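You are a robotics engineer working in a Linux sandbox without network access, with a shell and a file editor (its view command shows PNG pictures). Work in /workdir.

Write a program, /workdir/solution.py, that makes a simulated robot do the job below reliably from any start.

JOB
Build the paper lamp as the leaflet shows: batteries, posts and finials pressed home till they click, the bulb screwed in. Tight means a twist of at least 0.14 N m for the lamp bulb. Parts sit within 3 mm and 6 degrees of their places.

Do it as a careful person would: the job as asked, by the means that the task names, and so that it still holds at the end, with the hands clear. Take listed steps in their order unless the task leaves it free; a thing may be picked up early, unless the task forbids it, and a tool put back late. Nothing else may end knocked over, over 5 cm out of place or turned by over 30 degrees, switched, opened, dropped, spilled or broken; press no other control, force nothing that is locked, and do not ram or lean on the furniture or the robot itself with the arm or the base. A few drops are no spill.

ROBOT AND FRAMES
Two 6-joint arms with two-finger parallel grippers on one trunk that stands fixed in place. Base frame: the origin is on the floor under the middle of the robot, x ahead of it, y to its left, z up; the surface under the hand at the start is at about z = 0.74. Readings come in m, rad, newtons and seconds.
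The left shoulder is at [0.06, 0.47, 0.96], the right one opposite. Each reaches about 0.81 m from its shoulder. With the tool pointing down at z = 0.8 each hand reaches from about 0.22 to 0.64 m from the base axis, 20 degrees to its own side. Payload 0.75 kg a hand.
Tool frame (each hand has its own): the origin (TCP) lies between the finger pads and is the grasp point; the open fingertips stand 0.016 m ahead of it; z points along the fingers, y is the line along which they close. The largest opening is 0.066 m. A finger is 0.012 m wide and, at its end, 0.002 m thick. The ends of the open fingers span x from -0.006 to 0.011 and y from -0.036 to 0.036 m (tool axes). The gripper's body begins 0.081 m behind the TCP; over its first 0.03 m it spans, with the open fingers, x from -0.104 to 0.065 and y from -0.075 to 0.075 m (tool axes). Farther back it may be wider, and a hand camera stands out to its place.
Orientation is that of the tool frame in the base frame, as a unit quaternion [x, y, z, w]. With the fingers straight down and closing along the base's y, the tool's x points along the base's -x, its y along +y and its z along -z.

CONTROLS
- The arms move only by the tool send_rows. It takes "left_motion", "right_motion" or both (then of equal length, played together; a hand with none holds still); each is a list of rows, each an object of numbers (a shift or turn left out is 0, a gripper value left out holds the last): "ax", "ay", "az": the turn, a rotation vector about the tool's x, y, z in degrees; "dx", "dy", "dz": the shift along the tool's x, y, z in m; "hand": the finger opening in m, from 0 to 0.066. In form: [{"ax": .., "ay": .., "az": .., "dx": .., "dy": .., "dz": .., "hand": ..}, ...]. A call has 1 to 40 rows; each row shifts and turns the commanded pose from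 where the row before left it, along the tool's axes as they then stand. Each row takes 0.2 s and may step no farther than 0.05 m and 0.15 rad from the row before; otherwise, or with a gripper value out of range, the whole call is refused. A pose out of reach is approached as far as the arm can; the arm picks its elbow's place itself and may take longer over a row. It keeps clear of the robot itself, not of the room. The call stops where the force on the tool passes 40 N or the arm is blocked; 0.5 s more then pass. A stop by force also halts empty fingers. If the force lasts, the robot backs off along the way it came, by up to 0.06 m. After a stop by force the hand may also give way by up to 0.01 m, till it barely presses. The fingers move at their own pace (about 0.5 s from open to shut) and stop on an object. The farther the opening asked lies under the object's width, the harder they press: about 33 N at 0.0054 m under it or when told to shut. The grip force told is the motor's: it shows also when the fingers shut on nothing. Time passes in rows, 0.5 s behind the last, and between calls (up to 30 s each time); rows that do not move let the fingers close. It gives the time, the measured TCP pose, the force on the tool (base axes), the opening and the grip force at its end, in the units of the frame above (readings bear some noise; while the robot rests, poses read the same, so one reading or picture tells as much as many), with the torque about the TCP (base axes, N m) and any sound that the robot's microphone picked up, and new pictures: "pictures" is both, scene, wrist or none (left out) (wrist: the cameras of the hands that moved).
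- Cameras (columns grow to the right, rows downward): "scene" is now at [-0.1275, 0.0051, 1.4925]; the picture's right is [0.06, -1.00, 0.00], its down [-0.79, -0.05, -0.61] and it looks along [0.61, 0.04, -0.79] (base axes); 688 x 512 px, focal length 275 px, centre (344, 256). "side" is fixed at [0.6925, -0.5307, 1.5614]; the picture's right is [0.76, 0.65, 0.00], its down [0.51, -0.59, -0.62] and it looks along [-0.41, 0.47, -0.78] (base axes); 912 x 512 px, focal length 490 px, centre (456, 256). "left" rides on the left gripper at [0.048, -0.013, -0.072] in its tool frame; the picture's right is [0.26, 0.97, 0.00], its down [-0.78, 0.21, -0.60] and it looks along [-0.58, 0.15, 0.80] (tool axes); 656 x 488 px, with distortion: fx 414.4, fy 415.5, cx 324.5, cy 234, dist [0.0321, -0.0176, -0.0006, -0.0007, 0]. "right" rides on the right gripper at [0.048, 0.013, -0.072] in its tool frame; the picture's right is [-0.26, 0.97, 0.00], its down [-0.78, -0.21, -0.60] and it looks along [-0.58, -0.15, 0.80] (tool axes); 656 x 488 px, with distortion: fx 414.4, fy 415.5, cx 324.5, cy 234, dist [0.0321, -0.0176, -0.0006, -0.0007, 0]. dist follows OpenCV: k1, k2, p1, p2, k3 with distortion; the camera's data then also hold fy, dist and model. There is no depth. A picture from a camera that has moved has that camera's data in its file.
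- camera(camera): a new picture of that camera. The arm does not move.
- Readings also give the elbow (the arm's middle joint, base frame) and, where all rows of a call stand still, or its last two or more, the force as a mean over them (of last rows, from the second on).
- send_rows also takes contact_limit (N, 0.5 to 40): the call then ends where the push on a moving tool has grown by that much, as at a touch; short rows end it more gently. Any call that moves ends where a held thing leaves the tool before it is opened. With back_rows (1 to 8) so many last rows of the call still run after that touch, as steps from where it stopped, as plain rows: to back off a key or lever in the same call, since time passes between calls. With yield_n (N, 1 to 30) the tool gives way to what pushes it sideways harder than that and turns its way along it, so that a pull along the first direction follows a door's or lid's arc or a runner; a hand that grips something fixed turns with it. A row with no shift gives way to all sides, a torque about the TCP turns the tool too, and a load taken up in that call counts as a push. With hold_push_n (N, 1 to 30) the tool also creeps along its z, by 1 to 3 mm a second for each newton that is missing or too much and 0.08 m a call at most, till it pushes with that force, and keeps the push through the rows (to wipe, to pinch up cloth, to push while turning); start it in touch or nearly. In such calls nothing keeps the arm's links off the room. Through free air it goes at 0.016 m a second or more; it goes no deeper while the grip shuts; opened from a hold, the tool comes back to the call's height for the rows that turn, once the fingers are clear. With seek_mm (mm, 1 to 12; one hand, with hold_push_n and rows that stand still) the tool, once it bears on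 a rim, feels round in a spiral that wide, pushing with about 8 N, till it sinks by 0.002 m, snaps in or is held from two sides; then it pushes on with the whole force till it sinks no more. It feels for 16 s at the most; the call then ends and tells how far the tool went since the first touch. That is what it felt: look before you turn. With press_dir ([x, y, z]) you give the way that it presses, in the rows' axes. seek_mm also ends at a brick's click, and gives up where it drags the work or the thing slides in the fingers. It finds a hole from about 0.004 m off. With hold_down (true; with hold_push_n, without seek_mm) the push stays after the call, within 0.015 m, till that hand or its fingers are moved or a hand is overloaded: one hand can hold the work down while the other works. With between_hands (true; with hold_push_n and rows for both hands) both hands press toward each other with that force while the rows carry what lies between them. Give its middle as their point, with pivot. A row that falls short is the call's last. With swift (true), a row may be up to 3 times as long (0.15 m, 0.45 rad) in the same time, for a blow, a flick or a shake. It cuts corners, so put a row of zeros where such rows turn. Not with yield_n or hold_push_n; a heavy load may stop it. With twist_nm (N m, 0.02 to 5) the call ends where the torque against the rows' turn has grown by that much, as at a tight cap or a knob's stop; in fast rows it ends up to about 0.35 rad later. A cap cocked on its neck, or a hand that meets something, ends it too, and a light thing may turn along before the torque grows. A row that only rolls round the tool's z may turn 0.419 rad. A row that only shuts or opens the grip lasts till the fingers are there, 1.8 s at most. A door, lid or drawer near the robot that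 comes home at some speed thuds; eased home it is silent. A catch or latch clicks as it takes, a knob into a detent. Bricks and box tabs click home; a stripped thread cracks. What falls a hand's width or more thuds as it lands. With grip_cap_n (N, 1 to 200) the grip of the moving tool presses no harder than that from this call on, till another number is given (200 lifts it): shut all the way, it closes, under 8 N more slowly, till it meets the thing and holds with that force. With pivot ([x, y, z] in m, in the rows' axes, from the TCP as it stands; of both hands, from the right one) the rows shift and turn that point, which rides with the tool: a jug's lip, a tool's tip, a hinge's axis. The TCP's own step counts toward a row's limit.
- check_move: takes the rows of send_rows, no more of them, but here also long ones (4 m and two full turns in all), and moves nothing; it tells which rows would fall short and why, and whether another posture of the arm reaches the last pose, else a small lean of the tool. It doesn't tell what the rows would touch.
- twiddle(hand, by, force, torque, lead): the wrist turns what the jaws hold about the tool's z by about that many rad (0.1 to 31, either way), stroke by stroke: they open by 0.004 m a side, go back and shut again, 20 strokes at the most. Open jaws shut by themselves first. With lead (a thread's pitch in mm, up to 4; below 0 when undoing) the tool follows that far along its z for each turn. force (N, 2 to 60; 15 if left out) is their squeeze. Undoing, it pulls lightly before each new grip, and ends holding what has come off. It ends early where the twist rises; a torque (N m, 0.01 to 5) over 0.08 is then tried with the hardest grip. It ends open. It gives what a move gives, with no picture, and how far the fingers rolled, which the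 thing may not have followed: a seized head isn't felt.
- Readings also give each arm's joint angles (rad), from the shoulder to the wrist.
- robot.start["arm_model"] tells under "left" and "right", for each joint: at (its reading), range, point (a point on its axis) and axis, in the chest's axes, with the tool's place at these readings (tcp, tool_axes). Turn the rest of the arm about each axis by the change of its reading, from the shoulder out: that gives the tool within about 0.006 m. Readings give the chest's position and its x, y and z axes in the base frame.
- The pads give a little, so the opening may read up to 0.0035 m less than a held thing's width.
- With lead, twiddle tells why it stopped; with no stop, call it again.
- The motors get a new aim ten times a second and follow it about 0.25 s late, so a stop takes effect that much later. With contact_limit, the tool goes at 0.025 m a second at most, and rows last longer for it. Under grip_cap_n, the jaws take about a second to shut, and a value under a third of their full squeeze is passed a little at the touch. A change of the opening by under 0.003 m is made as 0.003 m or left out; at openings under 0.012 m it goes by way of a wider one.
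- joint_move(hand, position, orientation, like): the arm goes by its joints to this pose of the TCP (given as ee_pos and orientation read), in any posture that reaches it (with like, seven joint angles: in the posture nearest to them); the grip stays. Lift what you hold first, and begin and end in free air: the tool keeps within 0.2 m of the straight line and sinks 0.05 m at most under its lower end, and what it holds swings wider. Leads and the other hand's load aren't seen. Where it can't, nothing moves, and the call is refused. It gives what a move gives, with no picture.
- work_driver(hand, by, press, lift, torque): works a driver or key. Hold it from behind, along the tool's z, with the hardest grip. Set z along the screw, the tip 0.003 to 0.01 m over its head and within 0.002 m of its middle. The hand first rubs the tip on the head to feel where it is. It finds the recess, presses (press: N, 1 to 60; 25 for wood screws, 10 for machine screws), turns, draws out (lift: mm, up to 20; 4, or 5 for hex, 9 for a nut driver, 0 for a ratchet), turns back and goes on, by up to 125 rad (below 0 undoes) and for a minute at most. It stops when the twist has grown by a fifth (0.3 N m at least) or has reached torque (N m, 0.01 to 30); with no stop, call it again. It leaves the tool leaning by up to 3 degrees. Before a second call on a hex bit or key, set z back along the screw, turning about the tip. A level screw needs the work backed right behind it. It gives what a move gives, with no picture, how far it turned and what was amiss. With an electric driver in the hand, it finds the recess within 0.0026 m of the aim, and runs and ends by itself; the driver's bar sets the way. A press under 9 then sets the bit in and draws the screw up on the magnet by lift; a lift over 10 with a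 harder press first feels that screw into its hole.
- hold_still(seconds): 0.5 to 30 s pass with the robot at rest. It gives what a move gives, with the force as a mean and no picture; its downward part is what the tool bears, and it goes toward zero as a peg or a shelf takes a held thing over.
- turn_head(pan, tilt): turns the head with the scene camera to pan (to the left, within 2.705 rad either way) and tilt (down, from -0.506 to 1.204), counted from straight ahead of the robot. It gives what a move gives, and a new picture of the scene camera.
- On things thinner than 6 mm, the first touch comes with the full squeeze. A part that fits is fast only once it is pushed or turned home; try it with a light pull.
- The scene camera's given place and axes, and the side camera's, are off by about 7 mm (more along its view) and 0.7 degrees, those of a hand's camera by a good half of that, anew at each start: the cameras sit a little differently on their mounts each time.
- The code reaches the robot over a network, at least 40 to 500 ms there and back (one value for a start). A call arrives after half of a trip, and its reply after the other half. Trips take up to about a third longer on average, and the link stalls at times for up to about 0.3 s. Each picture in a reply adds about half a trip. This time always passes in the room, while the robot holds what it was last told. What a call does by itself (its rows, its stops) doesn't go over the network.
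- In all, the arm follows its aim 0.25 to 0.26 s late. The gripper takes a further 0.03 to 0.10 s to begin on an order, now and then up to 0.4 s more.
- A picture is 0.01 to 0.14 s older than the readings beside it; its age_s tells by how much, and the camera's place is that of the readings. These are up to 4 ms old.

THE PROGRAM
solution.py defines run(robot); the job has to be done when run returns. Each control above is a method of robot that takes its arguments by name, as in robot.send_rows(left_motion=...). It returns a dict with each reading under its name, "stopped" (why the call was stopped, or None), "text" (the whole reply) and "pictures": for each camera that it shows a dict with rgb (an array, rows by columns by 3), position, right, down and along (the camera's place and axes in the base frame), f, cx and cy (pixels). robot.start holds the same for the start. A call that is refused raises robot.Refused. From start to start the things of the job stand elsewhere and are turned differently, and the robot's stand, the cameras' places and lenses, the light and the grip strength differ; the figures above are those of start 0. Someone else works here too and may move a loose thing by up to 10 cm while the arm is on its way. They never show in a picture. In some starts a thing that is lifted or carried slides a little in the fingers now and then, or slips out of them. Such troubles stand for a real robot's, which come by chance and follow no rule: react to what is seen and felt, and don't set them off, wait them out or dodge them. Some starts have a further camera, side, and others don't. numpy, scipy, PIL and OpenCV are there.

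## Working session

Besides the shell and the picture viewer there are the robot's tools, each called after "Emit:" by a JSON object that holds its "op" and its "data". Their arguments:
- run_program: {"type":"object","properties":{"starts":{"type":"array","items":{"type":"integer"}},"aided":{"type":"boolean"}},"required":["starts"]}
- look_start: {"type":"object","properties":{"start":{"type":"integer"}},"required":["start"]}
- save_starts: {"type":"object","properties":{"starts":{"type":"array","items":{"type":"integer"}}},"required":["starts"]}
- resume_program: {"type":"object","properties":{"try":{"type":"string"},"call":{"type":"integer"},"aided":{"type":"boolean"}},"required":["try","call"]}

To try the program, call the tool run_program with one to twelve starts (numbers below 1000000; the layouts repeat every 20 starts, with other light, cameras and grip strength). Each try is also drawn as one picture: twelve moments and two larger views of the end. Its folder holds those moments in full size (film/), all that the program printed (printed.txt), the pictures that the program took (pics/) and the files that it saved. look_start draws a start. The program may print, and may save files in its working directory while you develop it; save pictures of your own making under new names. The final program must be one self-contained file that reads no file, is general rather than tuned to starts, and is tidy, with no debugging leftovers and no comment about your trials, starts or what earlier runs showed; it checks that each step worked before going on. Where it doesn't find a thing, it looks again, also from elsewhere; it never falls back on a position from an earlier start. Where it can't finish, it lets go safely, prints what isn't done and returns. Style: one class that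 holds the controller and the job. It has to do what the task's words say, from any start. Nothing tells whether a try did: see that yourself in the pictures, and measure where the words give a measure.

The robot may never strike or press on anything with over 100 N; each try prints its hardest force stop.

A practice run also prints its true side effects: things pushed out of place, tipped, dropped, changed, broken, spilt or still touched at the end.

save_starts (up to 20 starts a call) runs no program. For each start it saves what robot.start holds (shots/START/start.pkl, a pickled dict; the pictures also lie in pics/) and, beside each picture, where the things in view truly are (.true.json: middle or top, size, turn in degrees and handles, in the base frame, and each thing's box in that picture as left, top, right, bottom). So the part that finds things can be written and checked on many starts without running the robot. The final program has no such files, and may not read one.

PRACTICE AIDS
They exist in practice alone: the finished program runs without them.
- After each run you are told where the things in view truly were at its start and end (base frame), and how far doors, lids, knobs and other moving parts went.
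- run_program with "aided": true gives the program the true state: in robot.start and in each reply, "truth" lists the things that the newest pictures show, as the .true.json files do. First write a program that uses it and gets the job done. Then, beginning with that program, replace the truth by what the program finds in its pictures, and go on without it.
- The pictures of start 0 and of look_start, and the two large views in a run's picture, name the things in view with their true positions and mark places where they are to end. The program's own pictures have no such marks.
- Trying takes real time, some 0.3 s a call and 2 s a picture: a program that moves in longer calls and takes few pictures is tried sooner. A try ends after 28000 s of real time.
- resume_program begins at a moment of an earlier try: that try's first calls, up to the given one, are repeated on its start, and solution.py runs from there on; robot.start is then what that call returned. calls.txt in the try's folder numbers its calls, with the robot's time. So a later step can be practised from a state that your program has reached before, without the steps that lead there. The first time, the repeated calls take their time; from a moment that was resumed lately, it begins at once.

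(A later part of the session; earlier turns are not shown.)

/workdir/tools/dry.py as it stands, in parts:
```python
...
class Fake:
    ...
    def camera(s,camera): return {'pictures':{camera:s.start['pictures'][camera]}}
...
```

Emit:
{"op": "run_program", "data": {"starts": [300,301,302,304,305,307,313,315,319,303,314,318]}}

```text
start 300: the program ran to its end; ended at 1552 s after 995 calls; force stops 0; side effects: none; picture: runs/023_start300/film.png
truly, at the start (base frame, m): paper panel middle [0.33, -0.148, 0.816], turned 0.0 degrees; paper panel middle [0.33, -0.208, 0.816], turned 0.0 degrees; paper panel middle [0.33, -0.268, 0.816], turned 0.0 degrees; paper panel middle [0.33, -0.328, 0.816], turned 0.0 degrees; top frame middle [0.49, 0.22, 0.767], turned -90.0 degrees; lamp roof middle [0.5, -0.19, 0.771], turned -90.0 degrees; lamp battery middle [0.3, 0.079, 0.756], turned -19.0 degrees; lamp battery middle [0.344, -0.008, 0.756], turned -82.0 degrees; lamp bulb middle [0.352, -0.09, 0.765], turned 142.0 degrees; corner post middle [0.335, 0.15, 0.837], turned -90.0 degrees; brass finial middle [0.443, -0.284, 0.759], turned 18.0 degrees; corner post middle [0.335, 0.215, 0.837], turned -90.0 degrees; brass finial middle [0.578, -0.193, 0.759], turned 75.0 degrees; corner post middle [0.335, 0.28, 0.837], turned -90.0 degrees; brass finial middle [0.411, -0.154, 0.759], turned -73.0 degrees; corner post middle [0.335, 0.345, 0.837], turned -90.0 degrees
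truly, at the end (base frame, m): paper panel middle [0.546, -0.018, 0.846], turned 74.0 degrees; paper panel middle [0.431, 0.017, 0.846], turned -107.0 degrees; paper panel middle [0.472, -0.058, 0.846], turned 163.0 degrees; paper panel middle [0.505, 0.057, 0.846], turned -17.0 degrees; top frame middle [0.489, -0.001, 0.92], turned -106.0 degrees; lamp roof middle [0.489, -0.001, 0.941], turned -105.0 degrees; lamp battery middle [0.52, -0.028, 0.784], turned -97.0 degrees; lamp battery middle [0.531, 0.006, 0.784], turned -167.0 degrees; lamp bulb middle [0.489, 0.0, 0.814], turned 177.0 degrees; corner post middle [0.529, -0.075, 0.85], turned -107.0 degrees; brass finial middle [0.564, 0.04, 0.937], turned -43.0 degrees; corner post middle [0.449, 0.075, 0.85], turned 74.0 degrees; brass finial middle [0.414, -0.04, 0.937], turned 134.0 degrees; corner post middle [0.414, -0.04, 0.85], turned 74.0 degrees; brass finial middle [0.449, 0.075, 0.937], turned 0.0 degrees; corner post middle [0.564, 0.04, 0.85], turned 74.0 degrees
Setback: the panel does not go in.
Setback: the panel is not where it was.
Setback: the finial lies another way round than it seemed.
The lamp is built.

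start 301: the program ran to its end; ended at 1544 s after 858 calls; force stops 0; side effects: none; picture: runs/023_start301/film.png
truly, at the start (base frame, m): paper panel middle [0.33, -0.198, 0.816], turned 0.0 degrees; paper panel middle [0.33, -0.258, 0.816], turned 0.0 degrees; paper panel middle [0.33, -0.318, 0.816], turned 0.0 degrees; paper panel middle [0.33, -0.378, 0.816], turned 0.0 degrees; top frame middle [0.49, 0.17, 0.767], turned -90.0 degrees; lamp roof middle [0.532, -0.268, 0.771], turned -17.0 degrees; lamp battery middle [0.282, -0.141, 0.756], turned -83.0 degrees; lamp battery middle [0.364, -0.152, 0.756], turned -24.0 degrees; lamp bulb middle [0.371, -0.039, 0.765], turned 29.0 degrees; corner post middle [0.335, 0.1, 0.837], turned -90.0 degrees; brass finial middle [0.321, -0.161, 0.759], turned 41.0 degrees; corner post middle [0.335, 0.165, 0.837], turned -90.0 degrees; brass finial middle [0.341, -0.44, 0.759], turned -25.0 degrees; corner post middle [0.335, 0.23, 0.837], turned -90.0 degrees; brass finial middle [0.429, -0.328, 0.759], turned -16.0 degrees; corner post middle [0.335, 0.295, 0.837], turned -90.0 degrees
truly, at the end (base frame, m): paper panel middle [0.425, -0.05, 0.846], turned -91.0 degrees; paper panel middle [0.484, -0.109, 0.846], turned 180.0 degrees; paper panel middle [0.487, 0.01, 0.846], turned 180.0 degrees; paper panel middle [0.545, -0.05, 0.846], turned -91.0 degrees; top frame middle [0.485, -0.049, 0.92], turned -91.0 degrees; lamp roof middle [0.484, -0.049, 0.941], turned 89.0 degrees; lamp battery middle [0.523, -0.068, 0.784], turned -75.0 degrees; lamp battery middle [0.524, -0.032, 0.784], turned -96.0 degrees; lamp bulb middle [0.486, -0.05, 0.814], turned -111.0 degrees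; corner post middle [0.545, -0.11, 0.85], turned -91.0 degrees; brass finial middle [0.545, -0.11, 0.937], turned 115.0 degrees; corner post middle [0.426, 0.011, 0.85], turned 0.0 degrees; brass finial middle [0.425, -0.109, 0.937], turned 155.0 degrees; corner post middle [0.425, -0.109, 0.85], turned 0.0 degrees; brass finial middle [0.546, 0.01, 0.937], turned -76.0 degrees; corner post middle [0.546, 0.01, 0.85], turned 0.0 degrees
Setback: the bulb lies another way round than it seemed.
The lamp is built.

start 302: the program ran to its end; ended at 1862 s after 919 calls; force stops 2, the hardest at 40 N; side effects: none; picture: runs/023_start302/film.png
truly, at the start (base frame, m): paper panel middle [0.33, -0.148, 0.816], turned 0.0 degrees; paper panel middle [0.33, -0.208, 0.816], turned 0.0 degrees; paper panel middle [0.33, -0.268, 0.816], turned 0.0 degrees; paper panel middle [0.33, -0.328, 0.816], turned 0.0 degrees; top frame middle [0.49, 0.22, 0.767], turned -90.0 degrees; lamp roof middle [0.455, -0.208, 0.771], turned -89.0 degrees; lamp battery middle [0.362, 0.112, 0.756], turned 50.0 degrees; lamp battery middle [0.291, 0.038, 0.756], turned -90.0 degrees; lamp bulb middle [0.367, -0.064, 0.765], turned 96.0 degrees; corner post middle [0.335, 0.15, 0.837], turned -90.0 degrees; brass finial middle [0.423, -0.335, 0.759], turned -94.0 degrees; corner post middle [0.335, 0.215, 0.837], turned -90.0 degrees; brass finial middle [0.541, -0.151, 0.759], turned 51.0 degrees; corner post middle [0.335, 0.28, 0.837], turned -90.0 degrees; brass finial middle [0.531, -0.275, 0.759], turned -89.0 degrees; corner post middle [0.335, 0.345, 0.837], turned -90.0 degrees
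truly, at the end (base frame, m): paper panel middle [0.468, 0.057, 0.846], turned 16.0 degrees; paper panel middle [0.541, 0.017, 0.846], turned -74.0 degrees; paper panel middle [0.427, -0.017, 0.846], turned -74.0 degrees; paper panel middle [0.5, -0.058, 0.846], turned -164.0 degrees; top frame middle [0.483, 0.0, 0.92], turned -74.0 degrees; lamp roof middle [0.483, -0.001, 0.941], turned -163.0 degrees; lamp battery middle [0.526, -0.007, 0.784], turned 156.0 degrees; lamp battery middle [0.516, 0.028, 0.784], turned 119.0 degrees; lamp bulb middle [0.484, 0.0, 0.814], turned -126.0 degrees; corner post middle [0.558, -0.041, 0.85], turned -164.0 degrees; brass finial middle [0.558, -0.041, 0.937], turned -153.0 degrees; corner post middle [0.41, 0.041, 0.85], turned -164.0 degrees; brass finial middle [0.443, -0.074, 0.937], turned 82.0 degrees; corner post middle [0.443, -0.074, 0.85], turned 16.0 degrees; brass finial middle [0.525, 0.074, 0.937], turned -88.0 degrees; corner post middle [0.525, 0.074, 0.85], turned 16.0 degrees
Setback: the battery is not where it was.
The lamp is built.

start 304: the program ran to its end; ended at 1589 s after 945 calls; force stops 0; side effects: none; picture: runs/023_start304/film.png
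truly, at the start (base frame, m): paper panel middle [0.28, -0.148, 0.816], turned 0.0 degrees; paper panel middle [0.28, -0.208, 0.816], turned 0.0 degrees; paper panel middle [0.28, -0.268, 0.816], turned 0.0 degrees; paper panel middle [0.28, -0.328, 0.816], turned 0.0 degrees; top frame middle [0.44, 0.22, 0.767], turned -90.0 degrees; lamp roof middle [0.443, -0.208, 0.771], turned 10.0 degrees; lamp battery middle [0.269, 0.043, 0.756], turned -110.0 degrees; lamp battery middle [0.265, 0.084, 0.756], turned -66.0 degrees; lamp bulb middle [0.264, -0.11, 0.765], turned 162.0 degrees; corner post middle [0.285, 0.15, 0.837], turned -90.0 degrees; brass finial middle [0.469, -0.348, 0.759], turned -35.0 degrees; corner post middle [0.285, 0.215, 0.837], turned -90.0 degrees; brass finial middle [0.467, -0.385, 0.759], turned 89.0 degrees; corner post middle [0.285, 0.28, 0.837], turned -90.0 degrees; brass finial middle [0.361, -0.278, 0.759], turned 62.0 degrees; corner post middle [0.285, 0.345, 0.837], turned -90.0 degrees
truly, at the end (base frame, m): paper panel middle [0.496, 0.003, 0.846], turned 89.0 degrees; paper panel middle [0.435, -0.055, 0.846], turned 179.0 degrees; paper panel middle [0.436, 0.064, 0.846], turned -1.0 degrees; paper panel middle [0.376, 0.005, 0.846], turned -90.0 degrees; top frame middle [0.435, 0.005, 0.92], turned -1.0 degrees; lamp roof middle [0.434, 0.004, 0.941], turned 89.0 degrees; lamp battery middle [0.474, -0.014, 0.784], turned 172.0 degrees; lamp battery middle [0.474, 0.022, 0.785], turned -172.0 degrees; lamp bulb middle [0.436, 0.004, 0.814], turned -170.0 degrees; corner post middle [0.495, -0.056, 0.85], turned -91.0 degrees; brass finial middle [0.495, -0.056, 0.937], turned -77.0 degrees; corner post middle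 [0.377, 0.065, 0.85], turned 89.0 degrees; brass finial middle [0.497, 0.064, 0.937], turned 43.0 degrees; corner post middle [0.497, 0.064, 0.85], turned 0.0 degrees; brass finial middle [0.377, 0.065, 0.937], turned -58.0 degrees; corner post middle [0.375, -0.055, 0.85], turned -1.0 degrees
Setback: the battery slipped out of the jaws.
Setback: the battery slipped out of the jaws.
The lamp is built.

start 305: the program ran to its end; ended at 1812 s after 1049 calls; force stops 0; side effects: none; picture: runs/023_start305/film.png
truly, at the start (base frame, m): paper panel middle [0.33, -0.148, 0.816], turned 0.0 degrees; paper panel middle [0.33, -0.208, 0.816], turned 0.0 degrees; paper panel middle [0.33, -0.268, 0.816], turned 0.0 degrees; paper panel middle [0.33, -0.328, 0.816], turned 0.0 degrees; top frame middle [0.49, 0.22, 0.767], turned -90.0 degrees; lamp roof middle [0.514, -0.232, 0.771], turned 25.0 degrees; lamp battery middle [0.312, 0.049, 0.756], turned 10.0 degrees; lamp battery middle [0.321, 0.111, 0.756], turned -48.0 degrees; lamp bulb middle [0.335, -0.06, 0.784], turned -90.0 degrees; corner post middle [0.335, 0.15, 0.837], turned -90.0 degrees; brass finial middle [0.497, -0.116, 0.759], turned -91.0 degrees; corner post middle [0.335, 0.215, 0.837], turned -90.0 degrees; brass finial middle [0.479, -0.378, 0.759], turned -119.0 degrees; corner post middle [0.335, 0.28, 0.837], turned -90.0 degrees; brass finial middle [0.49, -0.329, 0.759], turned -22.0 degrees; corner post middle [0.335, 0.345, 0.837], turned -90.0 degrees
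truly, at the end (base frame, m): paper panel middle [0.553, -0.018, 0.846], turned 74.0 degrees; paper panel middle [0.512, 0.057, 0.846], turned -16.0 degrees; paper panel middle [0.437, 0.016, 0.846], turned -106.0 degrees; paper panel middle [0.478, -0.058, 0.846], turned 164.0 degrees; top frame middle [0.496, 0.0, 0.92], turned -106.0 degrees; lamp roof middle [0.495, 0.0, 0.941], turned -16.0 degrees; lamp battery middle [0.527, -0.028, 0.784], turned 118.0 degrees; lamp battery middle [0.537, 0.007, 0.784], turned 151.0 degrees; lamp bulb middle [0.495, 0.0, 0.814], turned -44.0 degrees; corner post middle [0.536, -0.074, 0.85], turned -107.0 degrees; brass finial middle [0.421, -0.041, 0.937], turned -77.0 degrees; corner post middle [0.454, 0.074, 0.85], turned 74.0 degrees; brass finial middle [0.536, -0.074, 0.937], turned -164.0 degrees; corner post middle [0.421, -0.041, 0.85], turned 73.0 degrees; brass finial middle [0.454, 0.074, 0.937], turned -26.0 degrees; corner post middle [0.569, 0.041, 0.85], turned 74.0 degrees
Setback: the bulb is not where it was.
The lamp is built.

start 307: the program ran to its end; ended at 1655 s after 923 calls; force stops 0; side effects: none; picture: runs/023_start307/film.png
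truly, at the start (base frame, m): paper panel middle [0.28, -0.148, 0.816], turned 0.0 degrees; paper panel middle [0.28, -0.208, 0.816], turned 0.0 degrees; paper panel middle [0.28, -0.268, 0.816], turned 0.0 degrees; paper panel middle [0.28, -0.328, 0.816], turned 0.0 degrees; top frame middle [0.44, 0.22, 0.767], turned -90.0 degrees; lamp roof middle [0.473, -0.168, 0.771], turned -171.0 degrees; lamp battery middle [0.259, -0.04, 0.756], turned -41.0 degrees; lamp battery middle [0.234, 0.034, 0.756], turned 67.0 degrees; lamp bulb middle [0.337, -0.056, 0.765], turned -14.0 degrees; corner post middle [0.285, 0.15, 0.837], turned -90.0 degrees; brass finial middle [0.417, -0.27, 0.759], turned 103.0 degrees; corner post middle [0.285, 0.215, 0.837], turned -90.0 degrees; brass finial middle [0.374, -0.361, 0.759], turned 158.0 degrees; corner post middle [0.285, 0.28, 0.837], turned -90.0 degrees; brass finial middle [0.305, -0.118, 0.759], turned 164.0 degrees; corner post middle [0.285, 0.345, 0.837], turned -90.0 degrees
truly, at the end (base frame, m): paper panel middle [0.5, 0.002, 0.846], turned 90.0 degrees; paper panel middle [0.44, -0.058, 0.846], turned -180.0 degrees; paper panel middle [0.439, 0.061, 0.846], turned 0.0 degrees; paper panel middle [0.379, 0.0, 0.846], turned -90.0 degrees; top frame middle [0.441, 0.002, 0.92], turned 0.0 degrees; lamp roof middle [0.44, 0.003, 0.941], turned -180.0 degrees; lamp battery middle [0.478, 0.019, 0.784], turned 170.0 degrees; lamp battery middle [0.478, -0.017, 0.785], turned -97.0 degrees; lamp bulb middle [0.44, 0.001, 0.814], turned -68.0 degrees; corner post middle [0.5, -0.058, 0.85], turned -90.0 degrees; brass finial middle [0.5, 0.062, 0.937], turned 44.0 degrees; corner post middle [0.38, 0.061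, 0.85], turned 91.0 degrees; brass finial middle [0.5, -0.058, 0.937], turned 53.0 degrees; corner post middle [0.5, 0.062, 0.85], turned 1.0 degrees; brass finial middle [0.38, -0.059, 0.937], turned 162.0 degrees; corner post middle [0.38, -0.059, 0.85], turned 0.0 degrees
Setback: the finial lies another way round than it seemed.
The lamp is built.

start 313: the program ran to its end; ended at 1443 s after 892 calls; force stops 0; side effects: none; picture: runs/023_start313/film.png
truly, at the start (base frame, m): paper panel middle [0.33, -0.148, 0.816], turned 0.0 degrees; paper panel middle [0.33, -0.208, 0.816], turned 0.0 degrees; paper panel middle [0.33, -0.268, 0.816], turned 0.0 degrees; paper panel middle [0.33, -0.328, 0.816], turned 0.0 degrees; top frame middle [0.49, 0.22, 0.767], turned -90.0 degrees; lamp roof middle [0.5, -0.19, 0.771], turned -90.0 degrees; lamp battery middle [0.304, 0.046, 0.756], turned 75.0 degrees; lamp battery middle [0.327, -0.013, 0.756], turned 26.0 degrees; lamp bulb middle [0.382, -0.092, 0.765], turned -23.0 degrees; corner post middle [0.335, 0.15, 0.837], turned -90.0 degrees; brass finial middle [0.463, -0.347, 0.759], turned 159.0 degrees; corner post middle [0.335, 0.215, 0.837], turned -90.0 degrees; brass finial middle [0.381, -0.395, 0.759], turned 107.0 degrees; corner post middle [0.335, 0.28, 0.837], turned -90.0 degrees; brass finial middle [0.535, -0.27, 0.759], turned -147.0 degrees; corner post middle [0.335, 0.345, 0.837], turned -90.0 degrees
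truly, at the end (base frame, m): paper panel middle [0.541, -0.004, 0.846], turned 74.0 degrees; paper panel middle [0.426, 0.029, 0.846], turned -105.0 degrees; paper panel middle [0.468, -0.045, 0.846], turned 164.0 degrees; paper panel middle [0.5, 0.071, 0.846], turned -16.0 degrees; top frame middle [0.485, 0.013, 0.92], turned -106.0 degrees; lamp roof middle [0.485, 0.013, 0.941], turned -16.0 degrees; lamp battery middle [0.516, -0.015, 0.784], turned -87.0 degrees; lamp battery middle [0.526, 0.02, 0.786], turned -123.0 degrees; lamp bulb middle [0.484, 0.013, 0.814], turned 124.0 degrees; corner post middle [0.525, -0.061, 0.85], turned -106.0 degrees; brass finial middle [0.558, 0.054, 0.937], turned 129.0 degrees; corner post middle [0.443, 0.087, 0.85], turned 74.0 degrees; brass finial middle [0.443, 0.087, 0.937], turned 16.0 degrees; corner post middle [0.41, -0.028, 0.85], turned 74.0 degrees; brass finial middle [0.525, -0.061, 0.937], turned -164.0 degrees; corner post middle [0.558, 0.054, 0.85], turned 75.0 degrees
The lamp is built.

start 315: the program ran to its end; ended at 1477 s after 898 calls; force stops 0; side effects: none; picture: runs/023_start315/film.png
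truly, at the start (base frame, m): paper panel middle [0.28, -0.198, 0.816], turned 0.0 degrees; paper panel middle [0.28, -0.258, 0.816], turned 0.0 degrees; paper panel middle [0.28, -0.318, 0.816], turned 0.0 degrees; paper panel middle [0.28, -0.378, 0.816], turned 0.0 degrees; top frame middle [0.44, 0.17, 0.767], turned -90.0 degrees; lamp roof middle [0.45, -0.24, 0.771], turned -90.0 degrees; lamp battery middle [0.265, -0.005, 0.756], turned -88.0 degrees; lamp battery middle [0.241, -0.141, 0.756], turned -37.0 degrees; lamp bulb middle [0.313, -0.087, 0.765], turned 86.0 degrees; corner post middle [0.285, 0.1, 0.837], turned -90.0 degrees; brass finial middle [0.378, -0.192, 0.759], turned -77.0 degrees; corner post middle [0.285, 0.165, 0.837], turned -90.0 degrees; brass finial middle [0.442, -0.456, 0.759], turned -90.0 degrees; corner post middle [0.285, 0.23, 0.837], turned -90.0 degrees; brass finial middle [0.444, -0.355, 0.759], turned 39.0 degrees; corner post middle [0.285, 0.295, 0.837], turned -90.0 degrees
truly, at the end (base frame, m): paper panel middle [0.439, -0.109, 0.846], turned 179.0 degrees; paper panel middle [0.44, 0.012, 0.846], turned 179.0 degrees; paper panel middle [0.38, -0.047, 0.846], turned -90.0 degrees; paper panel middle [0.499, -0.05, 0.846], turned -91.0 degrees; top frame middle [0.44, -0.048, 0.92], turned 0.0 degrees; lamp roof middle [0.44, -0.049, 0.941], turned 179.0 degrees; lamp battery middle [0.477, -0.067, 0.784], turned -122.0 degrees; lamp battery middle [0.478, -0.031, 0.784], turned -177.0 degrees; lamp bulb middle [0.44, -0.049, 0.814], turned 167.0 degrees; corner post middle [0.499, -0.11, 0.85], turned -92.0 degrees; brass finial middle [0.381, 0.012, 0.937], turned -152.0 degrees; corner post middle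 [0.381, 0.012, 0.85], turned 89.0 degrees; brass finial middle [0.499, -0.109, 0.937], turned 59.0 degrees; corner post middle [0.379, -0.108, 0.85], turned -1.0 degrees; brass finial middle [0.501, 0.01, 0.937], turned -22.0 degrees; corner post middle [0.501, 0.01, 0.85], turned 0.0 degrees
Setback: the post is not where it was.
Setback: the post is not where it was.
The lamp is built.

start 319: the program ran to its end; ended at 1497 s after 825 calls; force stops 0; side effects: none; picture: runs/023_start319/film.png
truly, at the start (base frame, m): paper panel middle [0.28, -0.048, 0.816], turned 0.0 degrees; paper panel middle [0.28, -0.108, 0.816], turned 0.0 degrees; paper panel middle [0.28, -0.168, 0.816], turned 0.0 degrees; paper panel middle [0.28, -0.228, 0.816], turned 0.0 degrees; top frame middle [0.44, 0.32, 0.767], turned -90.0 degrees; lamp roof middle [0.489, -0.063, 0.771], turned 85.0 degrees; lamp battery middle [0.245, 0.09, 0.756], turned 71.0 degrees; lamp battery middle [0.267, 0.055, 0.756], turned -55.0 degrees; lamp bulb middle [0.298, 0.204, 0.765], turned 104.0 degrees; corner post middle [0.285, 0.25, 0.837], turned -90.0 degrees; brass finial middle [0.488, -0.149, 0.759], turned 120.0 degrees; corner post middle [0.285, 0.315, 0.837], turned -90.0 degrees; brass finial middle [0.455, -0.274, 0.759], turned 83.0 degrees; corner post middle [0.285, 0.38, 0.837], turned -90.0 degrees; brass finial middle [0.412, -0.071, 0.759], turned 160.0 degrees; corner post middle [0.285, 0.445, 0.837], turned -90.0 degrees
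truly, at the end (base frame, m): paper panel middle [0.499, 0.101, 0.846], turned -90.0 degrees; paper panel middle [0.44, 0.16, 0.846], turned 0.0 degrees; paper panel middle [0.379, 0.1, 0.846], turned 90.0 degrees; paper panel middle [0.439, 0.04, 0.846], turned 180.0 degrees; top frame middle [0.44, 0.1, 0.92], turned 0.0 degrees; lamp roof middle [0.441, 0.1, 0.941], turned 90.0 degrees; lamp battery middle [0.477, 0.118, 0.784], turned 119.0 degrees; lamp battery middle [0.477, 0.082, 0.784], turned 168.0 degrees; lamp bulb middle [0.439, 0.1, 0.814], turned 88.0 degrees; corner post middle [0.499, 0.04, 0.85], turned 180.0 degrees; brass finial middle [0.379, 0.16, 0.937], turned 165.0 degrees; corner post middle [0.499, 0.16, 0.85], turned 1.0 degrees; brass finial middle [0.499, 0.04, 0.937], turned 67.0 degrees; corner post middle [0.379, 0.04, 0.85], turned 1.0 degrees; brass finial middle [0.499, 0.16, 0.937], turned -170.0 degrees; corner post middle [0.379, 0.16, 0.85], turned 0.0 degrees
Setback: the bulb lies another way round than it seemed.
The lamp is built.

start 303: the program ran to its end; ended at 1786 s after 1051 calls; force stops 0; side effects: none; picture: runs/023_start303/film.png
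truly, at the start (base frame, m): paper panel middle [0.38, -0.148, 0.816], turned 0.0 degrees; paper panel middle [0.38, -0.208, 0.816], turned 0.0 degrees; paper panel middle [0.38, -0.268, 0.816], turned 0.0 degrees; paper panel middle [0.38, -0.328, 0.816], turned 0.0 degrees; top frame middle [0.54, 0.22, 0.767], turned -90.0 degrees; lamp roof middle [0.512, -0.181, 0.771], turned 63.0 degrees; lamp battery middle [0.353, -0.049, 0.756], turned -47.0 degrees; lamp battery middle [0.433, -0.054, 0.756], turned 31.0 degrees; lamp bulb middle [0.346, 0.014, 0.765], turned 147.0 degrees; corner post middle [0.385, 0.15, 0.837], turned -90.0 degrees; brass finial middle [0.57, -0.348, 0.759], turned -160.0 degrees; corner post middle [0.385, 0.215, 0.837], turned -90.0 degrees; brass finial middle [0.623, -0.31, 0.759], turned 153.0 degrees; corner post middle [0.385, 0.28, 0.837], turned -90.0 degrees; brass finial middle [0.54, -0.289, 0.759], turned -13.0 degrees; corner post middle [0.385, 0.345, 0.837], turned -90.0 degrees
truly, at the end (base frame, m): paper panel middle [0.51, 0.07, 0.846], turned 26.0 degrees; paper panel middle [0.563, -0.038, 0.846], turned 26.0 degrees; paper panel middle [0.59, 0.042, 0.846], turned -64.0 degrees; paper panel middle [0.482, -0.011, 0.846], turned -64.0 degrees; top frame middle [0.537, 0.017, 0.92], turned -64.0 degrees; lamp roof middle [0.538, 0.017, 0.941], turned 26.0 degrees; lamp battery middle [0.563, 0.049, 0.784], turned 147.0 degrees; lamp battery middle [0.578, 0.016, 0.784], turned -136.0 degrees; lamp bulb middle [0.536, 0.016, 0.814], turned -38.0 degrees; corner post middle [0.617, -0.012, 0.85], turned -154.0 degrees; brass finial middle [0.564, 0.096, 0.937], turned -163.0 degrees; corner post middle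 [0.564, 0.096, 0.85], turned 117.0 degrees; brass finial middle [0.456, 0.044, 0.937], turned 135.0 degrees; corner post middle [0.509, -0.064, 0.85], turned 116.0 degrees; brass finial middle [0.617, -0.012, 0.937], turned -18.0 degrees; corner post middle [0.456, 0.044, 0.85], turned 116.0 degrees
Setback: the finial lies another way round than it seemed.
The lamp is built.

start 314: the program ran to its end; ended at 1618 s after 995 calls; force stops 0; side effects: none; picture: runs/023_start314/film.png
truly, at the start (base frame, m): paper panel middle [0.38, -0.098, 0.816], turned 0.0 degrees; paper panel middle [0.38, -0.158, 0.816], turned 0.0 degrees; paper panel middle [0.38, -0.218, 0.816], turned 0.0 degrees; paper panel middle [0.38, -0.278, 0.816], turned 0.0 degrees; top frame middle [0.54, 0.27, 0.767], turned -90.0 degrees; lamp roof middle [0.577, -0.216, 0.771], turned 81.0 degrees; lamp battery middle [0.346, 0.149, 0.756], turned -56.0 degrees; lamp battery middle [0.412, 0.047, 0.756], turned -62.0 degrees; lamp bulb middle [0.35, -0.012, 0.765], turned 141.0 degrees; corner post middle [0.385, 0.2, 0.837], turned -90.0 degrees; brass finial middle [0.463, -0.266, 0.759], turned 112.0 degrees; corner post middle [0.385, 0.265, 0.837], turned -90.0 degrees; brass finial middle [0.48, -0.349, 0.759], turned 38.0 degrees; corner post middle [0.385, 0.33, 0.837], turned -90.0 degrees; brass finial middle [0.476, -0.192, 0.759], turned -17.0 degrees; corner post middle [0.385, 0.395, 0.837], turned -90.0 degrees
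truly, at the end (base frame, m): paper panel middle [0.589, 0.077, 0.846], turned -70.0 degrees; paper panel middle [0.554, 0.0, 0.846], turned 21.0 degrees; paper panel middle [0.476, 0.036, 0.846], turned -70.0 degrees; paper panel middle [0.513, 0.113, 0.846], turned 20.0 degrees; top frame middle [0.533, 0.057, 0.92], turned -70.0 degrees; lamp roof middle [0.533, 0.056, 0.941], turned 110.0 degrees; lamp battery middle [0.575, 0.052, 0.785], turned -79.0 degrees; lamp battery middle [0.563, 0.086, 0.784], turned 99.0 degrees; corner post middle [0.498, -0.021, 0.85], turned 110.0 degrees; brass finial middle [0.456, 0.092, 0.937], turned 43.0 degrees; corner post middle [0.456, 0.092, 0.85], turned -160.0 degrees; brass finial middle [0.569, 0.133, 0.937], turned 39.0 degrees; corner post middle [0.569, 0.133, 0.85], turned 20.0 degrees; brass finial middle [0.61, 0.021, 0.937], turned -71.0 degrees; corner post middle [0.61, 0.021, 0.85], turned 21.0 degrees; brass finial middle [0.498, -0.021, 0.937], turned -125.0 degrees
Setback: the battery slipped out of the jaws.
Setback: the finial lies another way round than it seemed.
The lamp is built.

start 318: the program ran to its end; ended at 1770 s after 1103 calls; force stops 1, the hardest at 41 N; side effects: none; picture: runs/023_start318/film.png
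truly, at the start (base frame, m): paper panel middle [0.33, -0.148, 0.816], turned 0.0 degrees; paper panel middle [0.33, -0.208, 0.816], turned 0.0 degrees; paper panel middle [0.33, -0.268, 0.816], turned 0.0 degrees; paper panel middle [0.33, -0.328, 0.816], turned 0.0 degrees; top frame middle [0.49, 0.22, 0.767], turned -90.0 degrees; lamp roof middle [0.5, -0.19, 0.771], turned -90.0 degrees; lamp battery middle [0.285, -0.031, 0.756], turned 59.0 degrees; lamp battery middle [0.3, 0.109, 0.756], turned -87.0 degrees; lamp bulb middle [0.355, 0.092, 0.765], turned 115.0 degrees; corner post middle [0.335, 0.15, 0.837], turned -90.0 degrees; brass finial middle [0.405, -0.303, 0.759], turned -70.0 degrees; corner post middle [0.335, 0.215, 0.837], turned -90.0 degrees; brass finial middle [0.542, -0.267, 0.759], turned 123.0 degrees; corner post middle [0.335, 0.28, 0.837], turned -90.0 degrees; brass finial middle [0.5, -0.28, 0.759], turned 137.0 degrees; corner post middle [0.335, 0.345, 0.837], turned -90.0 degrees
truly, at the end (base frame, m): paper panel middle [0.473, 0.054, 0.846], turned 15.0 degrees; paper panel middle [0.547, 0.012, 0.846], turned -75.0 degrees; paper panel middle [0.432, -0.019, 0.846], turned -75.0 degrees; paper panel middle [0.506, -0.061, 0.846], turned -165.0 degrees; top frame middle [0.491, -0.004, 0.92], turned -75.0 degrees; lamp roof middle [0.49, -0.003, 0.941], turned -165.0 degrees; lamp battery middle [0.531, -0.011, 0.784], turned -105.0 degrees; lamp battery middle [0.522, 0.024, 0.784], turned -15.0 degrees; lamp bulb middle [0.49, -0.004, 0.814], turned 176.0 degrees; corner post middle [0.563, -0.046, 0.85], turned -165.0 degrees; brass finial middle [0.416, 0.038, 0.937], turned 53.0 degrees; corner post middle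 [0.416, 0.038, 0.85], turned -165.0 degrees; brass finial middle [0.448, -0.077, 0.937], turned 93.0 degrees; corner post middle [0.448, -0.077, 0.85], turned 16.0 degrees; brass finial middle [0.563, -0.046, 0.937], turned -162.0 degrees; corner post middle [0.532, 0.07, 0.85], turned 15.0 degrees
Setback: the battery slipped out of the jaws.
Setback: the battery slipped out of the jaws.
Setback: the battery sticks.
Setback: the panel slipped out of the jaws.
Setback: the panel does not go in.
The lamp is built.
```

```bash
cd /workdir; ls runs/023_start313 runs/023_start313/film; head -5 runs/023_start313/calls.txt; for d in runs/023_*; do echo $d $(grep -c -i "snap\|click" $d/calls.txt); done
```

```text
runs/023_start313:
calls.txt
film
film.png
pics
printed.txt
solution.py

runs/023_start313/film:
00_0s.png
01_31s.png
02_87s.png
03_136s.png
04_211s.png
05_310s.png
06_504s.png
07_692s.png
08_861s.png
09_1009s.png
10_1246s.png
11_1443s.png
1 0.1 s camera
2 4.5 s send_rows
3 5.3 s joint_move
4 6.9 s send_rows
5 7.7 s joint_move
runs/023_start300 0
runs/023_start301 0
runs/023_start302 0
runs/023_start303 0
runs/023_start304 0
runs/023_start305 0
runs/023_start307 0
runs/023_start313 0
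runs/023_start314 0
runs/023_start315 0
runs/023_start318 0
runs/023_start319 0
```

View /workdir/runs/023_start313/film.png

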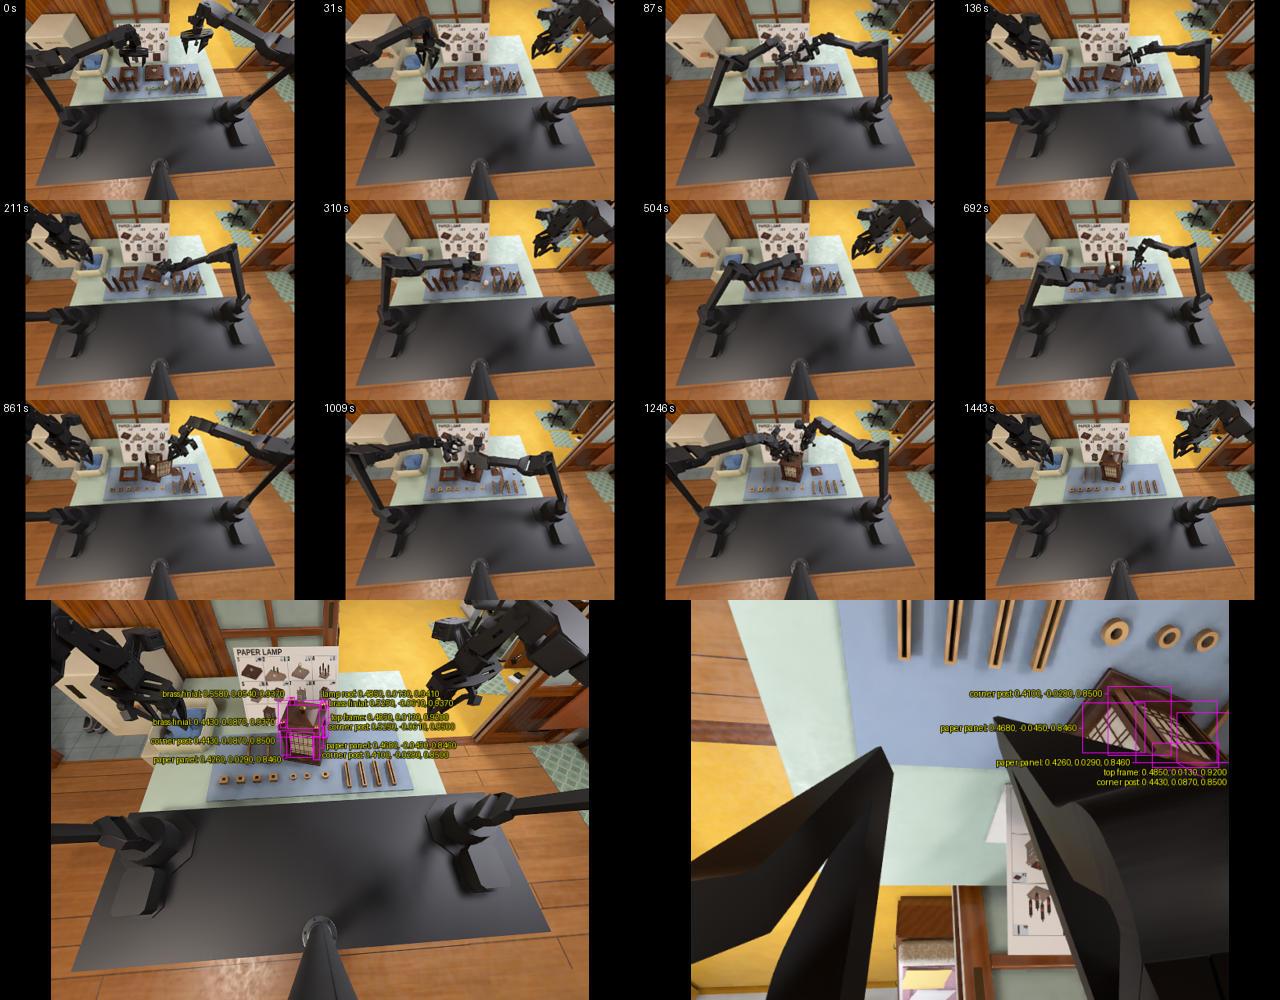

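```bash
cd /workdir; for d in runs/022_start20{3,6,8}; do echo $d; grep -E "misfit battery|pressed|snap|DONE battery" $d/dev.txt | awk '/DONE battery/{n++} {print} n==2{exit}' | cut -c1-170; done
```

```text
runs/022_start203
[118 251] misfit battery [ 0.7 -2.1 39.2] [ 16. -56.   0.]
[121 254] misfit battery [-2.2 -0.3 26.3] [ 1. -2.  5.]
[124 256] misfit battery [-1.5 -2.3 25.2] [-5.  4.  5.]
[127 260] misfit battery [-0.9  0.6 15.6] [ 1. -6.  8.]
[128 263] pressed 5 [15.6, -9.8, 5.6] [-0.25, -0.13, -0.24] False
[131 264] misfit battery [ 0.3  0.2 12.3] [ 21. -87.  17.]
[134 268] misfit battery [0.5 0.6 7.7] [ 3.  5. 23.]
[135 271] REPLY send_rows heard: snap
[135 271] pressed 14 [14.0, -8.9, 16.5] [-0.14, -0.17, -0.28] True
[138 272] misfit battery [0.6 0.3 0.4] [ 25. -63.  26.]
[143 277] misfit battery [0.8 0.1 0.5] [  7. -33.  24.]
[143 277] DONE battery
[182 358] misfit battery [ 0.1  1.8 38.4] [5. 8. 3.]
[185 361] misfit battery [-1.2  0.3 26.3] [ 2. 10. -2.]
[188 364] misfit battery [ 0.2 -0.1 14.9] [ 2. -7. -0.]
[191 367] misfit battery [ 0.4 -0.   7.2] [ 3. 62. -2.]
[194 370] misfit battery [ 1.3 -0.2  6.9] [-0.  8. -4.]
[195 373] REPLY send_rows heard: snap
[195 373] pressed 14 [3.0, 2.0, 16.3] [0.38, -0.08, -0.07] True
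[198 374] misfit battery [-1.6  0.1 -0.2] [ 1. 28. -4.]
[203 379] misfit battery [-1.8  0.1  0.2] [-2. 32. -3.]
[203 379] DONE battery
runs/022_start206
[83 150] misfit battery [-0.7 -0.6 38.2] [ -1. -10.  -3.]
[86 153] misfit battery [-0.9 -1.  24.7] [-3.  6. -5.]
[89 156] misfit battery [ 0.3  0.8 14.2] [ 1. 14. -4.]
[92 159] misfit battery [1.5 0.7 6.8] [ 3.  6. -2.]
[95 162] misfit battery [1.9 0.6 6.8] [ 2. 10. -1.]
[97 167] REPLY send_rows heard: snap
[97 167] pressed 14 [7.0, -4.4, 15.0] [-0.43, -0.15, 0.1] True
[100 168] misfit battery [-2.6  0.7 -0.2] [-3. 28.  6.]
[105 173] misfit battery [-1.9  0.5  0.2] [-3. 36.  4.]
[105 173] DONE battery
[144 264] misfit battery [-3.2 -2.5 38. ] [-9. 24. -3.]
[147 267] misfit battery [-0.7  0.6 25.2] [-1.  7.  0.]
[150 271] misfit battery [ 0.7 -0.4 14.6] [ 3. -5. -1.]
[153 274] misfit battery [3.4 0.3 7. ] [ 1. -7. -3.]
[156 277] misfit battery [3.1 0.2 7. ] [ 2. -0. -7.]
[158 282] REPLY send_rows heard: snap
[158 282] pressed 14 [5.4, -4.4, 17.6] [-0.13, -0.28, 0.12] True
[161 283] misfit battery [-1.1  0.2  0. ] [  5.  -1. -12.]
[166 288] misfit battery [-0.3  0.1  0.2] [  6.  -4. -10.]
[166 288] DONE battery
runs/022_start208
[111 254] misfit battery [-2.2 -3.3 33.6] [-11.  16.   0.]
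[114 256] misfit battery [ 1.5  2.2 31.6] [ 12. -14.   7.]
[117 259] misfit battery [-1.9 -0.4 25.8] [3. 3. 3.]
[120 263] misfit battery [-0.4 -0.4 14.6] [ 1. -7.  3.]
[123 266] misfit battery [1.1 0.1 6.8] [ 3. -6.  4.]
[126 268] misfit battery [0.7 0.2 5.8] [4. 6. 7.]
[127 271] REPLY send_rows heard: snap
[127 271] pressed 14 [7.5, 9.9, 19.0] [0.19, -0.24, -0.05] True
[130 273] misfit battery [-0.3 -0.4  0.4] [ -1. -52.  15.]
[135 278] misfit battery [-0.4 -1.1  0.1] [-13. -11.  11.]
[135 278] DONE battery
[171 357] misfit battery [ 0.6  1.1 41. ] [ -3. -18.   8.]
[174 360] misfit battery [-0.5  0.5 26.9] [ 7.  2. 10.]
[177 363] misfit battery [ 0.   0.1 14.9] [-7. -5. 12.]
[180 366] misfit battery [-0.4  0.1  6.9] [-3. 58. 13.]
[183 369] misfit battery [0.3 0.1 5.8] [-2.  8. 17.]
[184 372] REPLY send_rows heard: snap
[184 372] pressed 14 [10.6, 11.3, 14.5] [0.19, -0.39, -0.19] True
[187 374] misfit battery [ 0.4 -0.4  0.4] [ -3. -67.  18.]
[192 379] misfit battery [ 1.  -0.2  0.6] [ -2. -40.  15.]
[192 379] DONE battery
```

```bash
cd /workdir && sed -n 95,260p runs/023_start313/calls.txt | awk '{printf "%s:%s:%s  ", $1,$2,substr($4,1,4)} END{print ""}'; ls runs/023_start313/pics | head -20; ls runs/023_start313/pics | wc -l
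```

```text
95:182.2:send  96:182.3:came  97:182.5:came  98:185.2:send  99:185.3:came  100:185.4:came  101:187.5:send  102:187.6:came  103:187.7:came  104:189.8:send  105:189.8:came  106:190.0:came  107:192.2:send  108:193.2:send  109:193.3:came  110:193.4:came  111:195.7:send  112:196.8:send  113:196.9:came  114:197.0:came  115:198.3:send  116:199.3:send  117:200.9:send  118:201.0:came  119:201.1:came  120:211.4:send  121:220.0:send  122:225.0:send  123:225.8:join  124:225.8:came  125:227.4:send  126:227.5:came  127:228.9:send  128:229.9:send  129:231.2:send  130:232.8:send  131:232.9:came  132:243.4:send  133:243.5:came  134:244.9:send  135:246.5:send  136:247.2:send  137:248.2:send  138:249.8:send  139:249.9:came  140:259.1:send  141:259.9:join  142:260.0:came  143:261.5:send  144:261.6:came  145:262.9:send  146:263.9:send  147:264.9:send  148:265.8:send  149:267.2:send  150:268.8:send  151:268.9:came  152:276.1:send  153:276.9:send  154:280.7:send  155:280.8:came  156:280.9:came  157:282.9:send  158:282.9:came  159:283.1:came  160:285.9:send  161:286.0:came  162:286.1:came  163:288.4:send  164:289.2:send  165:289.3:came  166:289.4:came  167:291.6:send  168:291.6:came  169:291.7:came  170:293.4:send  171:295.2:send  172:296.0:send  173:296.1:came  174:296.2:came  175:297.4:send  176:298.6:send  177:300.2:send  178:300.3:came  179:300.4:came  180:310.5:send  181:311.3:join  182:318.3:send  183:318.4:came  184:320.4:send  185:320.5:came  186:321.9:send  187:323.1:send  188:324.4:send  189:325.8:send  190:325.9:came  191:334.8:send  192:335.8:send  193:336.6:join  194:337.4:send  195:341.6:send  196:341.6:came  197:341.8:came  198:343.9:send  199:344.0:came  200:344.1:came  201:347.3:send  202:347.3:came  203:347.4:came  204:348.9:send  205:349.9:send  206:351.5:send  207:360.9:send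  208:361.0:came  209:366.1:send  210:371.2:send  211:371.2:came  212:372.9:send  213:372.9:came  214:374.5:send  215:375.5:send  216:376.7:send  217:381.6:send  218:382.5:send  219:383.5:send  220:387.7:send  221:387.8:came  222:389.0:send  223:390.4:send  224:395.4:send  225:396.2:send  226:397.2:send  227:401.4:send  228:401.4:came  229:402.7:send  230:403.8:send  231:408.8:send  232:409.6:send  233:410.6:send  234:414.8:send  235:414.9:came  236:416.1:send  237:417.3:send  238:422.3:send  239:423.1:send  240:424.1:send  241:428.2:send  242:428.3:came  243:429.5:send  244:430.5:send  245:432.2:send  246:437.2:send  247:437.9:send  248:438.9:send  249:443.1:send  250:443.2:came  251:444.4:send  252:445.8:send  253:451.1:send  254:451.9:send  255:452.9:send  256:457.1:send  257:457.1:came  258:458.4:send  259:459.5:send  260:464.5:send  
000_left.json
000_left.png
000_right.json
000_right.png
000_scene.json
000_scene.png
000_side.json
000_side.png
001_scene.json
001_scene.png
010_left.json
010_left.png
012_left.json
012_left.png
014_left.json
014_left.png
015_left.json
015_left.png
018_left.json
018_left.png
736
```

```bash
cd /workdir && cat > solution.py <<'E'
def run(robot):
    print([l for l in robot.start['text'].splitlines() if 'heard' in l or 'force' in l])
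    for cam in ('scene','left','right'):
        r=robot.camera(camera=cam)
        t=r.get('truth'); t=t.get('things') if isinstance(t,dict) else t
        print([ (x['name'],x['centre'],x.get('tilt')) for x in t if 'batt' in x['name']])
E
```

```text
(no output)
```

Emit:
{"op": "resume_program", "data": {"try": "023_start313", "call": 111, "aided": true}}

```text
start 313: the program ran to its end; ended at 196 s after 3 calls; force stops 0; side effects: hanji cell1 is still touched; hanji board is still touched; picture: runs/024_start313/film.png
truly, at the start (base frame, m): paper panel middle [0.33, -0.148, 0.816], turned 0.0 degrees; paper panel middle [0.33, -0.208, 0.816], turned 0.0 degrees; paper panel middle [0.33, -0.268, 0.816], turned 0.0 degrees; paper panel middle [0.33, -0.328, 0.816], turned 0.0 degrees; top frame middle [0.49, 0.22, 0.767], turned -90.0 degrees; lamp roof middle [0.5, -0.19, 0.771], turned -90.0 degrees; lamp battery middle [0.304, 0.046, 0.756], turned 75.0 degrees; lamp battery middle [0.327, -0.013, 0.756], turned 26.0 degrees; lamp bulb middle [0.382, -0.092, 0.765], turned -23.0 degrees; corner post middle [0.335, 0.15, 0.837], turned -90.0 degrees; brass finial middle [0.463, -0.347, 0.759], turned 159.0 degrees; corner post middle [0.335, 0.215, 0.837], turned -90.0 degrees; brass finial middle [0.381, -0.395, 0.759], turned 107.0 degrees; corner post middle [0.335, 0.28, 0.837], turned -90.0 degrees; brass finial middle [0.535, -0.27, 0.759], turned -147.0 degrees; corner post middle [0.335, 0.345, 0.837], turned -90.0 degrees
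truly, at the end (base frame, m): paper panel middle [0.33, -0.148, 0.816], turned 0.0 degrees; paper panel middle [0.33, -0.208, 0.816], turned 0.0 degrees; paper panel middle [0.33, -0.268, 0.816], turned 0.0 degrees; paper panel middle [0.33, -0.328, 0.816], turned 0.0 degrees; top frame middle [0.49, 0.22, 0.767], turned -90.0 degrees; lamp roof middle [0.5, -0.19, 0.771], turned -90.0 degrees; lamp battery middle [0.304, 0.046, 0.756], turned 75.0 degrees; lamp battery middle [0.529, 0.018, 0.785], turned -123.0 degrees; lamp bulb middle [0.382, -0.092, 0.765], turned -23.0 degrees; corner post middle [0.335, 0.15, 0.837], turned -90.0 degrees; brass finial middle [0.463, -0.347, 0.759], turned 159.0 degrees; corner post middle [0.335, 0.215, 0.837], turned -90.0 degrees; brass finial middle [0.381, -0.395, 0.759], turned 107.0 degrees; corner post middle [0.335, 0.28, 0.837], turned -90.0 degrees; brass finial middle [0.535, -0.27, 0.759], turned -147.0 degrees; corner post middle [0.335, 0.345, 0.837], turned -90.0 degrees
['left_force: [-4.6, 2.7, 2.6]', 'left_mean force: [-4.26, 2.67, 3.28]', 'left_grip_force: 0.0', 'right_force: [16.9, 17.9, 26.3]', 'right_mean force: [17.26, 18.06, 26.97]', 'right_grip_force: 29.4', 'heard: snap']
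[('lamp battery', [0.304, 0.046, 0.756], 90), ('lamp battery', [0.529, 0.018, 0.785], 2)]
[('lamp battery', [0.304, 0.046, 0.756], 90), ('lamp battery', [0.529, 0.018, 0.785], 2)]
[('lamp battery', [0.304, 0.046, 0.756], 90), ('lamp battery', [0.529, 0.018, 0.785], 2)]
```

Emit:
{"op": "resume_program", "data": {"try": "023_start313", "call": 119, "aided": true}}

```text
start 313: the program ran to its end; ended at 202 s after 3 calls; force stops 0; side effects: none; picture: runs/025_start313/film.png
truly, at the start (base frame, m): paper panel middle [0.33, -0.148, 0.816], turned 0.0 degrees; paper panel middle [0.33, -0.208, 0.816], turned 0.0 degrees; paper panel middle [0.33, -0.268, 0.816], turned 0.0 degrees; paper panel middle [0.33, -0.328, 0.816], turned 0.0 degrees; top frame middle [0.49, 0.22, 0.767], turned -90.0 degrees; lamp roof middle [0.5, -0.19, 0.771], turned -90.0 degrees; lamp battery middle [0.304, 0.046, 0.756], turned 75.0 degrees; lamp battery middle [0.327, -0.013, 0.756], turned 26.0 degrees; lamp bulb middle [0.382, -0.092, 0.765], turned -23.0 degrees; corner post middle [0.335, 0.15, 0.837], turned -90.0 degrees; brass finial middle [0.463, -0.347, 0.759], turned 159.0 degrees; corner post middle [0.335, 0.215, 0.837], turned -90.0 degrees; brass finial middle [0.381, -0.395, 0.759], turned 107.0 degrees; corner post middle [0.335, 0.28, 0.837], turned -90.0 degrees; brass finial middle [0.535, -0.27, 0.759], turned -147.0 degrees; corner post middle [0.335, 0.345, 0.837], turned -90.0 degrees
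truly, at the end (base frame, m): paper panel middle [0.33, -0.148, 0.816], turned 0.0 degrees; paper panel middle [0.33, -0.208, 0.816], turned 0.0 degrees; paper panel middle [0.33, -0.268, 0.816], turned 0.0 degrees; paper panel middle [0.33, -0.328, 0.816], turned 0.0 degrees; top frame middle [0.49, 0.22, 0.767], turned -90.0 degrees; lamp roof middle [0.5, -0.194, 0.771], turned -86.0 degrees; lamp battery middle [0.304, 0.046, 0.756], turned 75.0 degrees; lamp battery middle [0.529, 0.019, 0.786], turned -123.0 degrees; lamp bulb middle [0.382, -0.092, 0.765], turned -23.0 degrees; corner post middle [0.335, 0.15, 0.837], turned -90.0 degrees; brass finial middle [0.463, -0.347, 0.759], turned 159.0 degrees; corner post middle [0.335, 0.215, 0.837], turned -90.0 degrees; brass finial middle [0.381, -0.395, 0.759], turned 107.0 degrees; corner post middle [0.335, 0.28, 0.837], turned -90.0 degrees; brass finial middle [0.535, -0.27, 0.759], turned -147.0 degrees; corner post middle [0.335, 0.345, 0.837], turned -90.0 degrees
[]
[('lamp battery', [0.304, 0.046, 0.756], 90), ('lamp battery', [0.529, 0.019, 0.786], 1)]
[('lamp battery', [0.304, 0.046, 0.756], 90), ('lamp battery', [0.529, 0.019, 0.786], 1)]
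[('lamp battery', [0.304, 0.046, 0.756], 90), ('lamp battery', [0.529, 0.019, 0.786], 1)]
```

```bash
cd /workdir && cp src_v7/final.py solution.py
```

```text
(no output)
```

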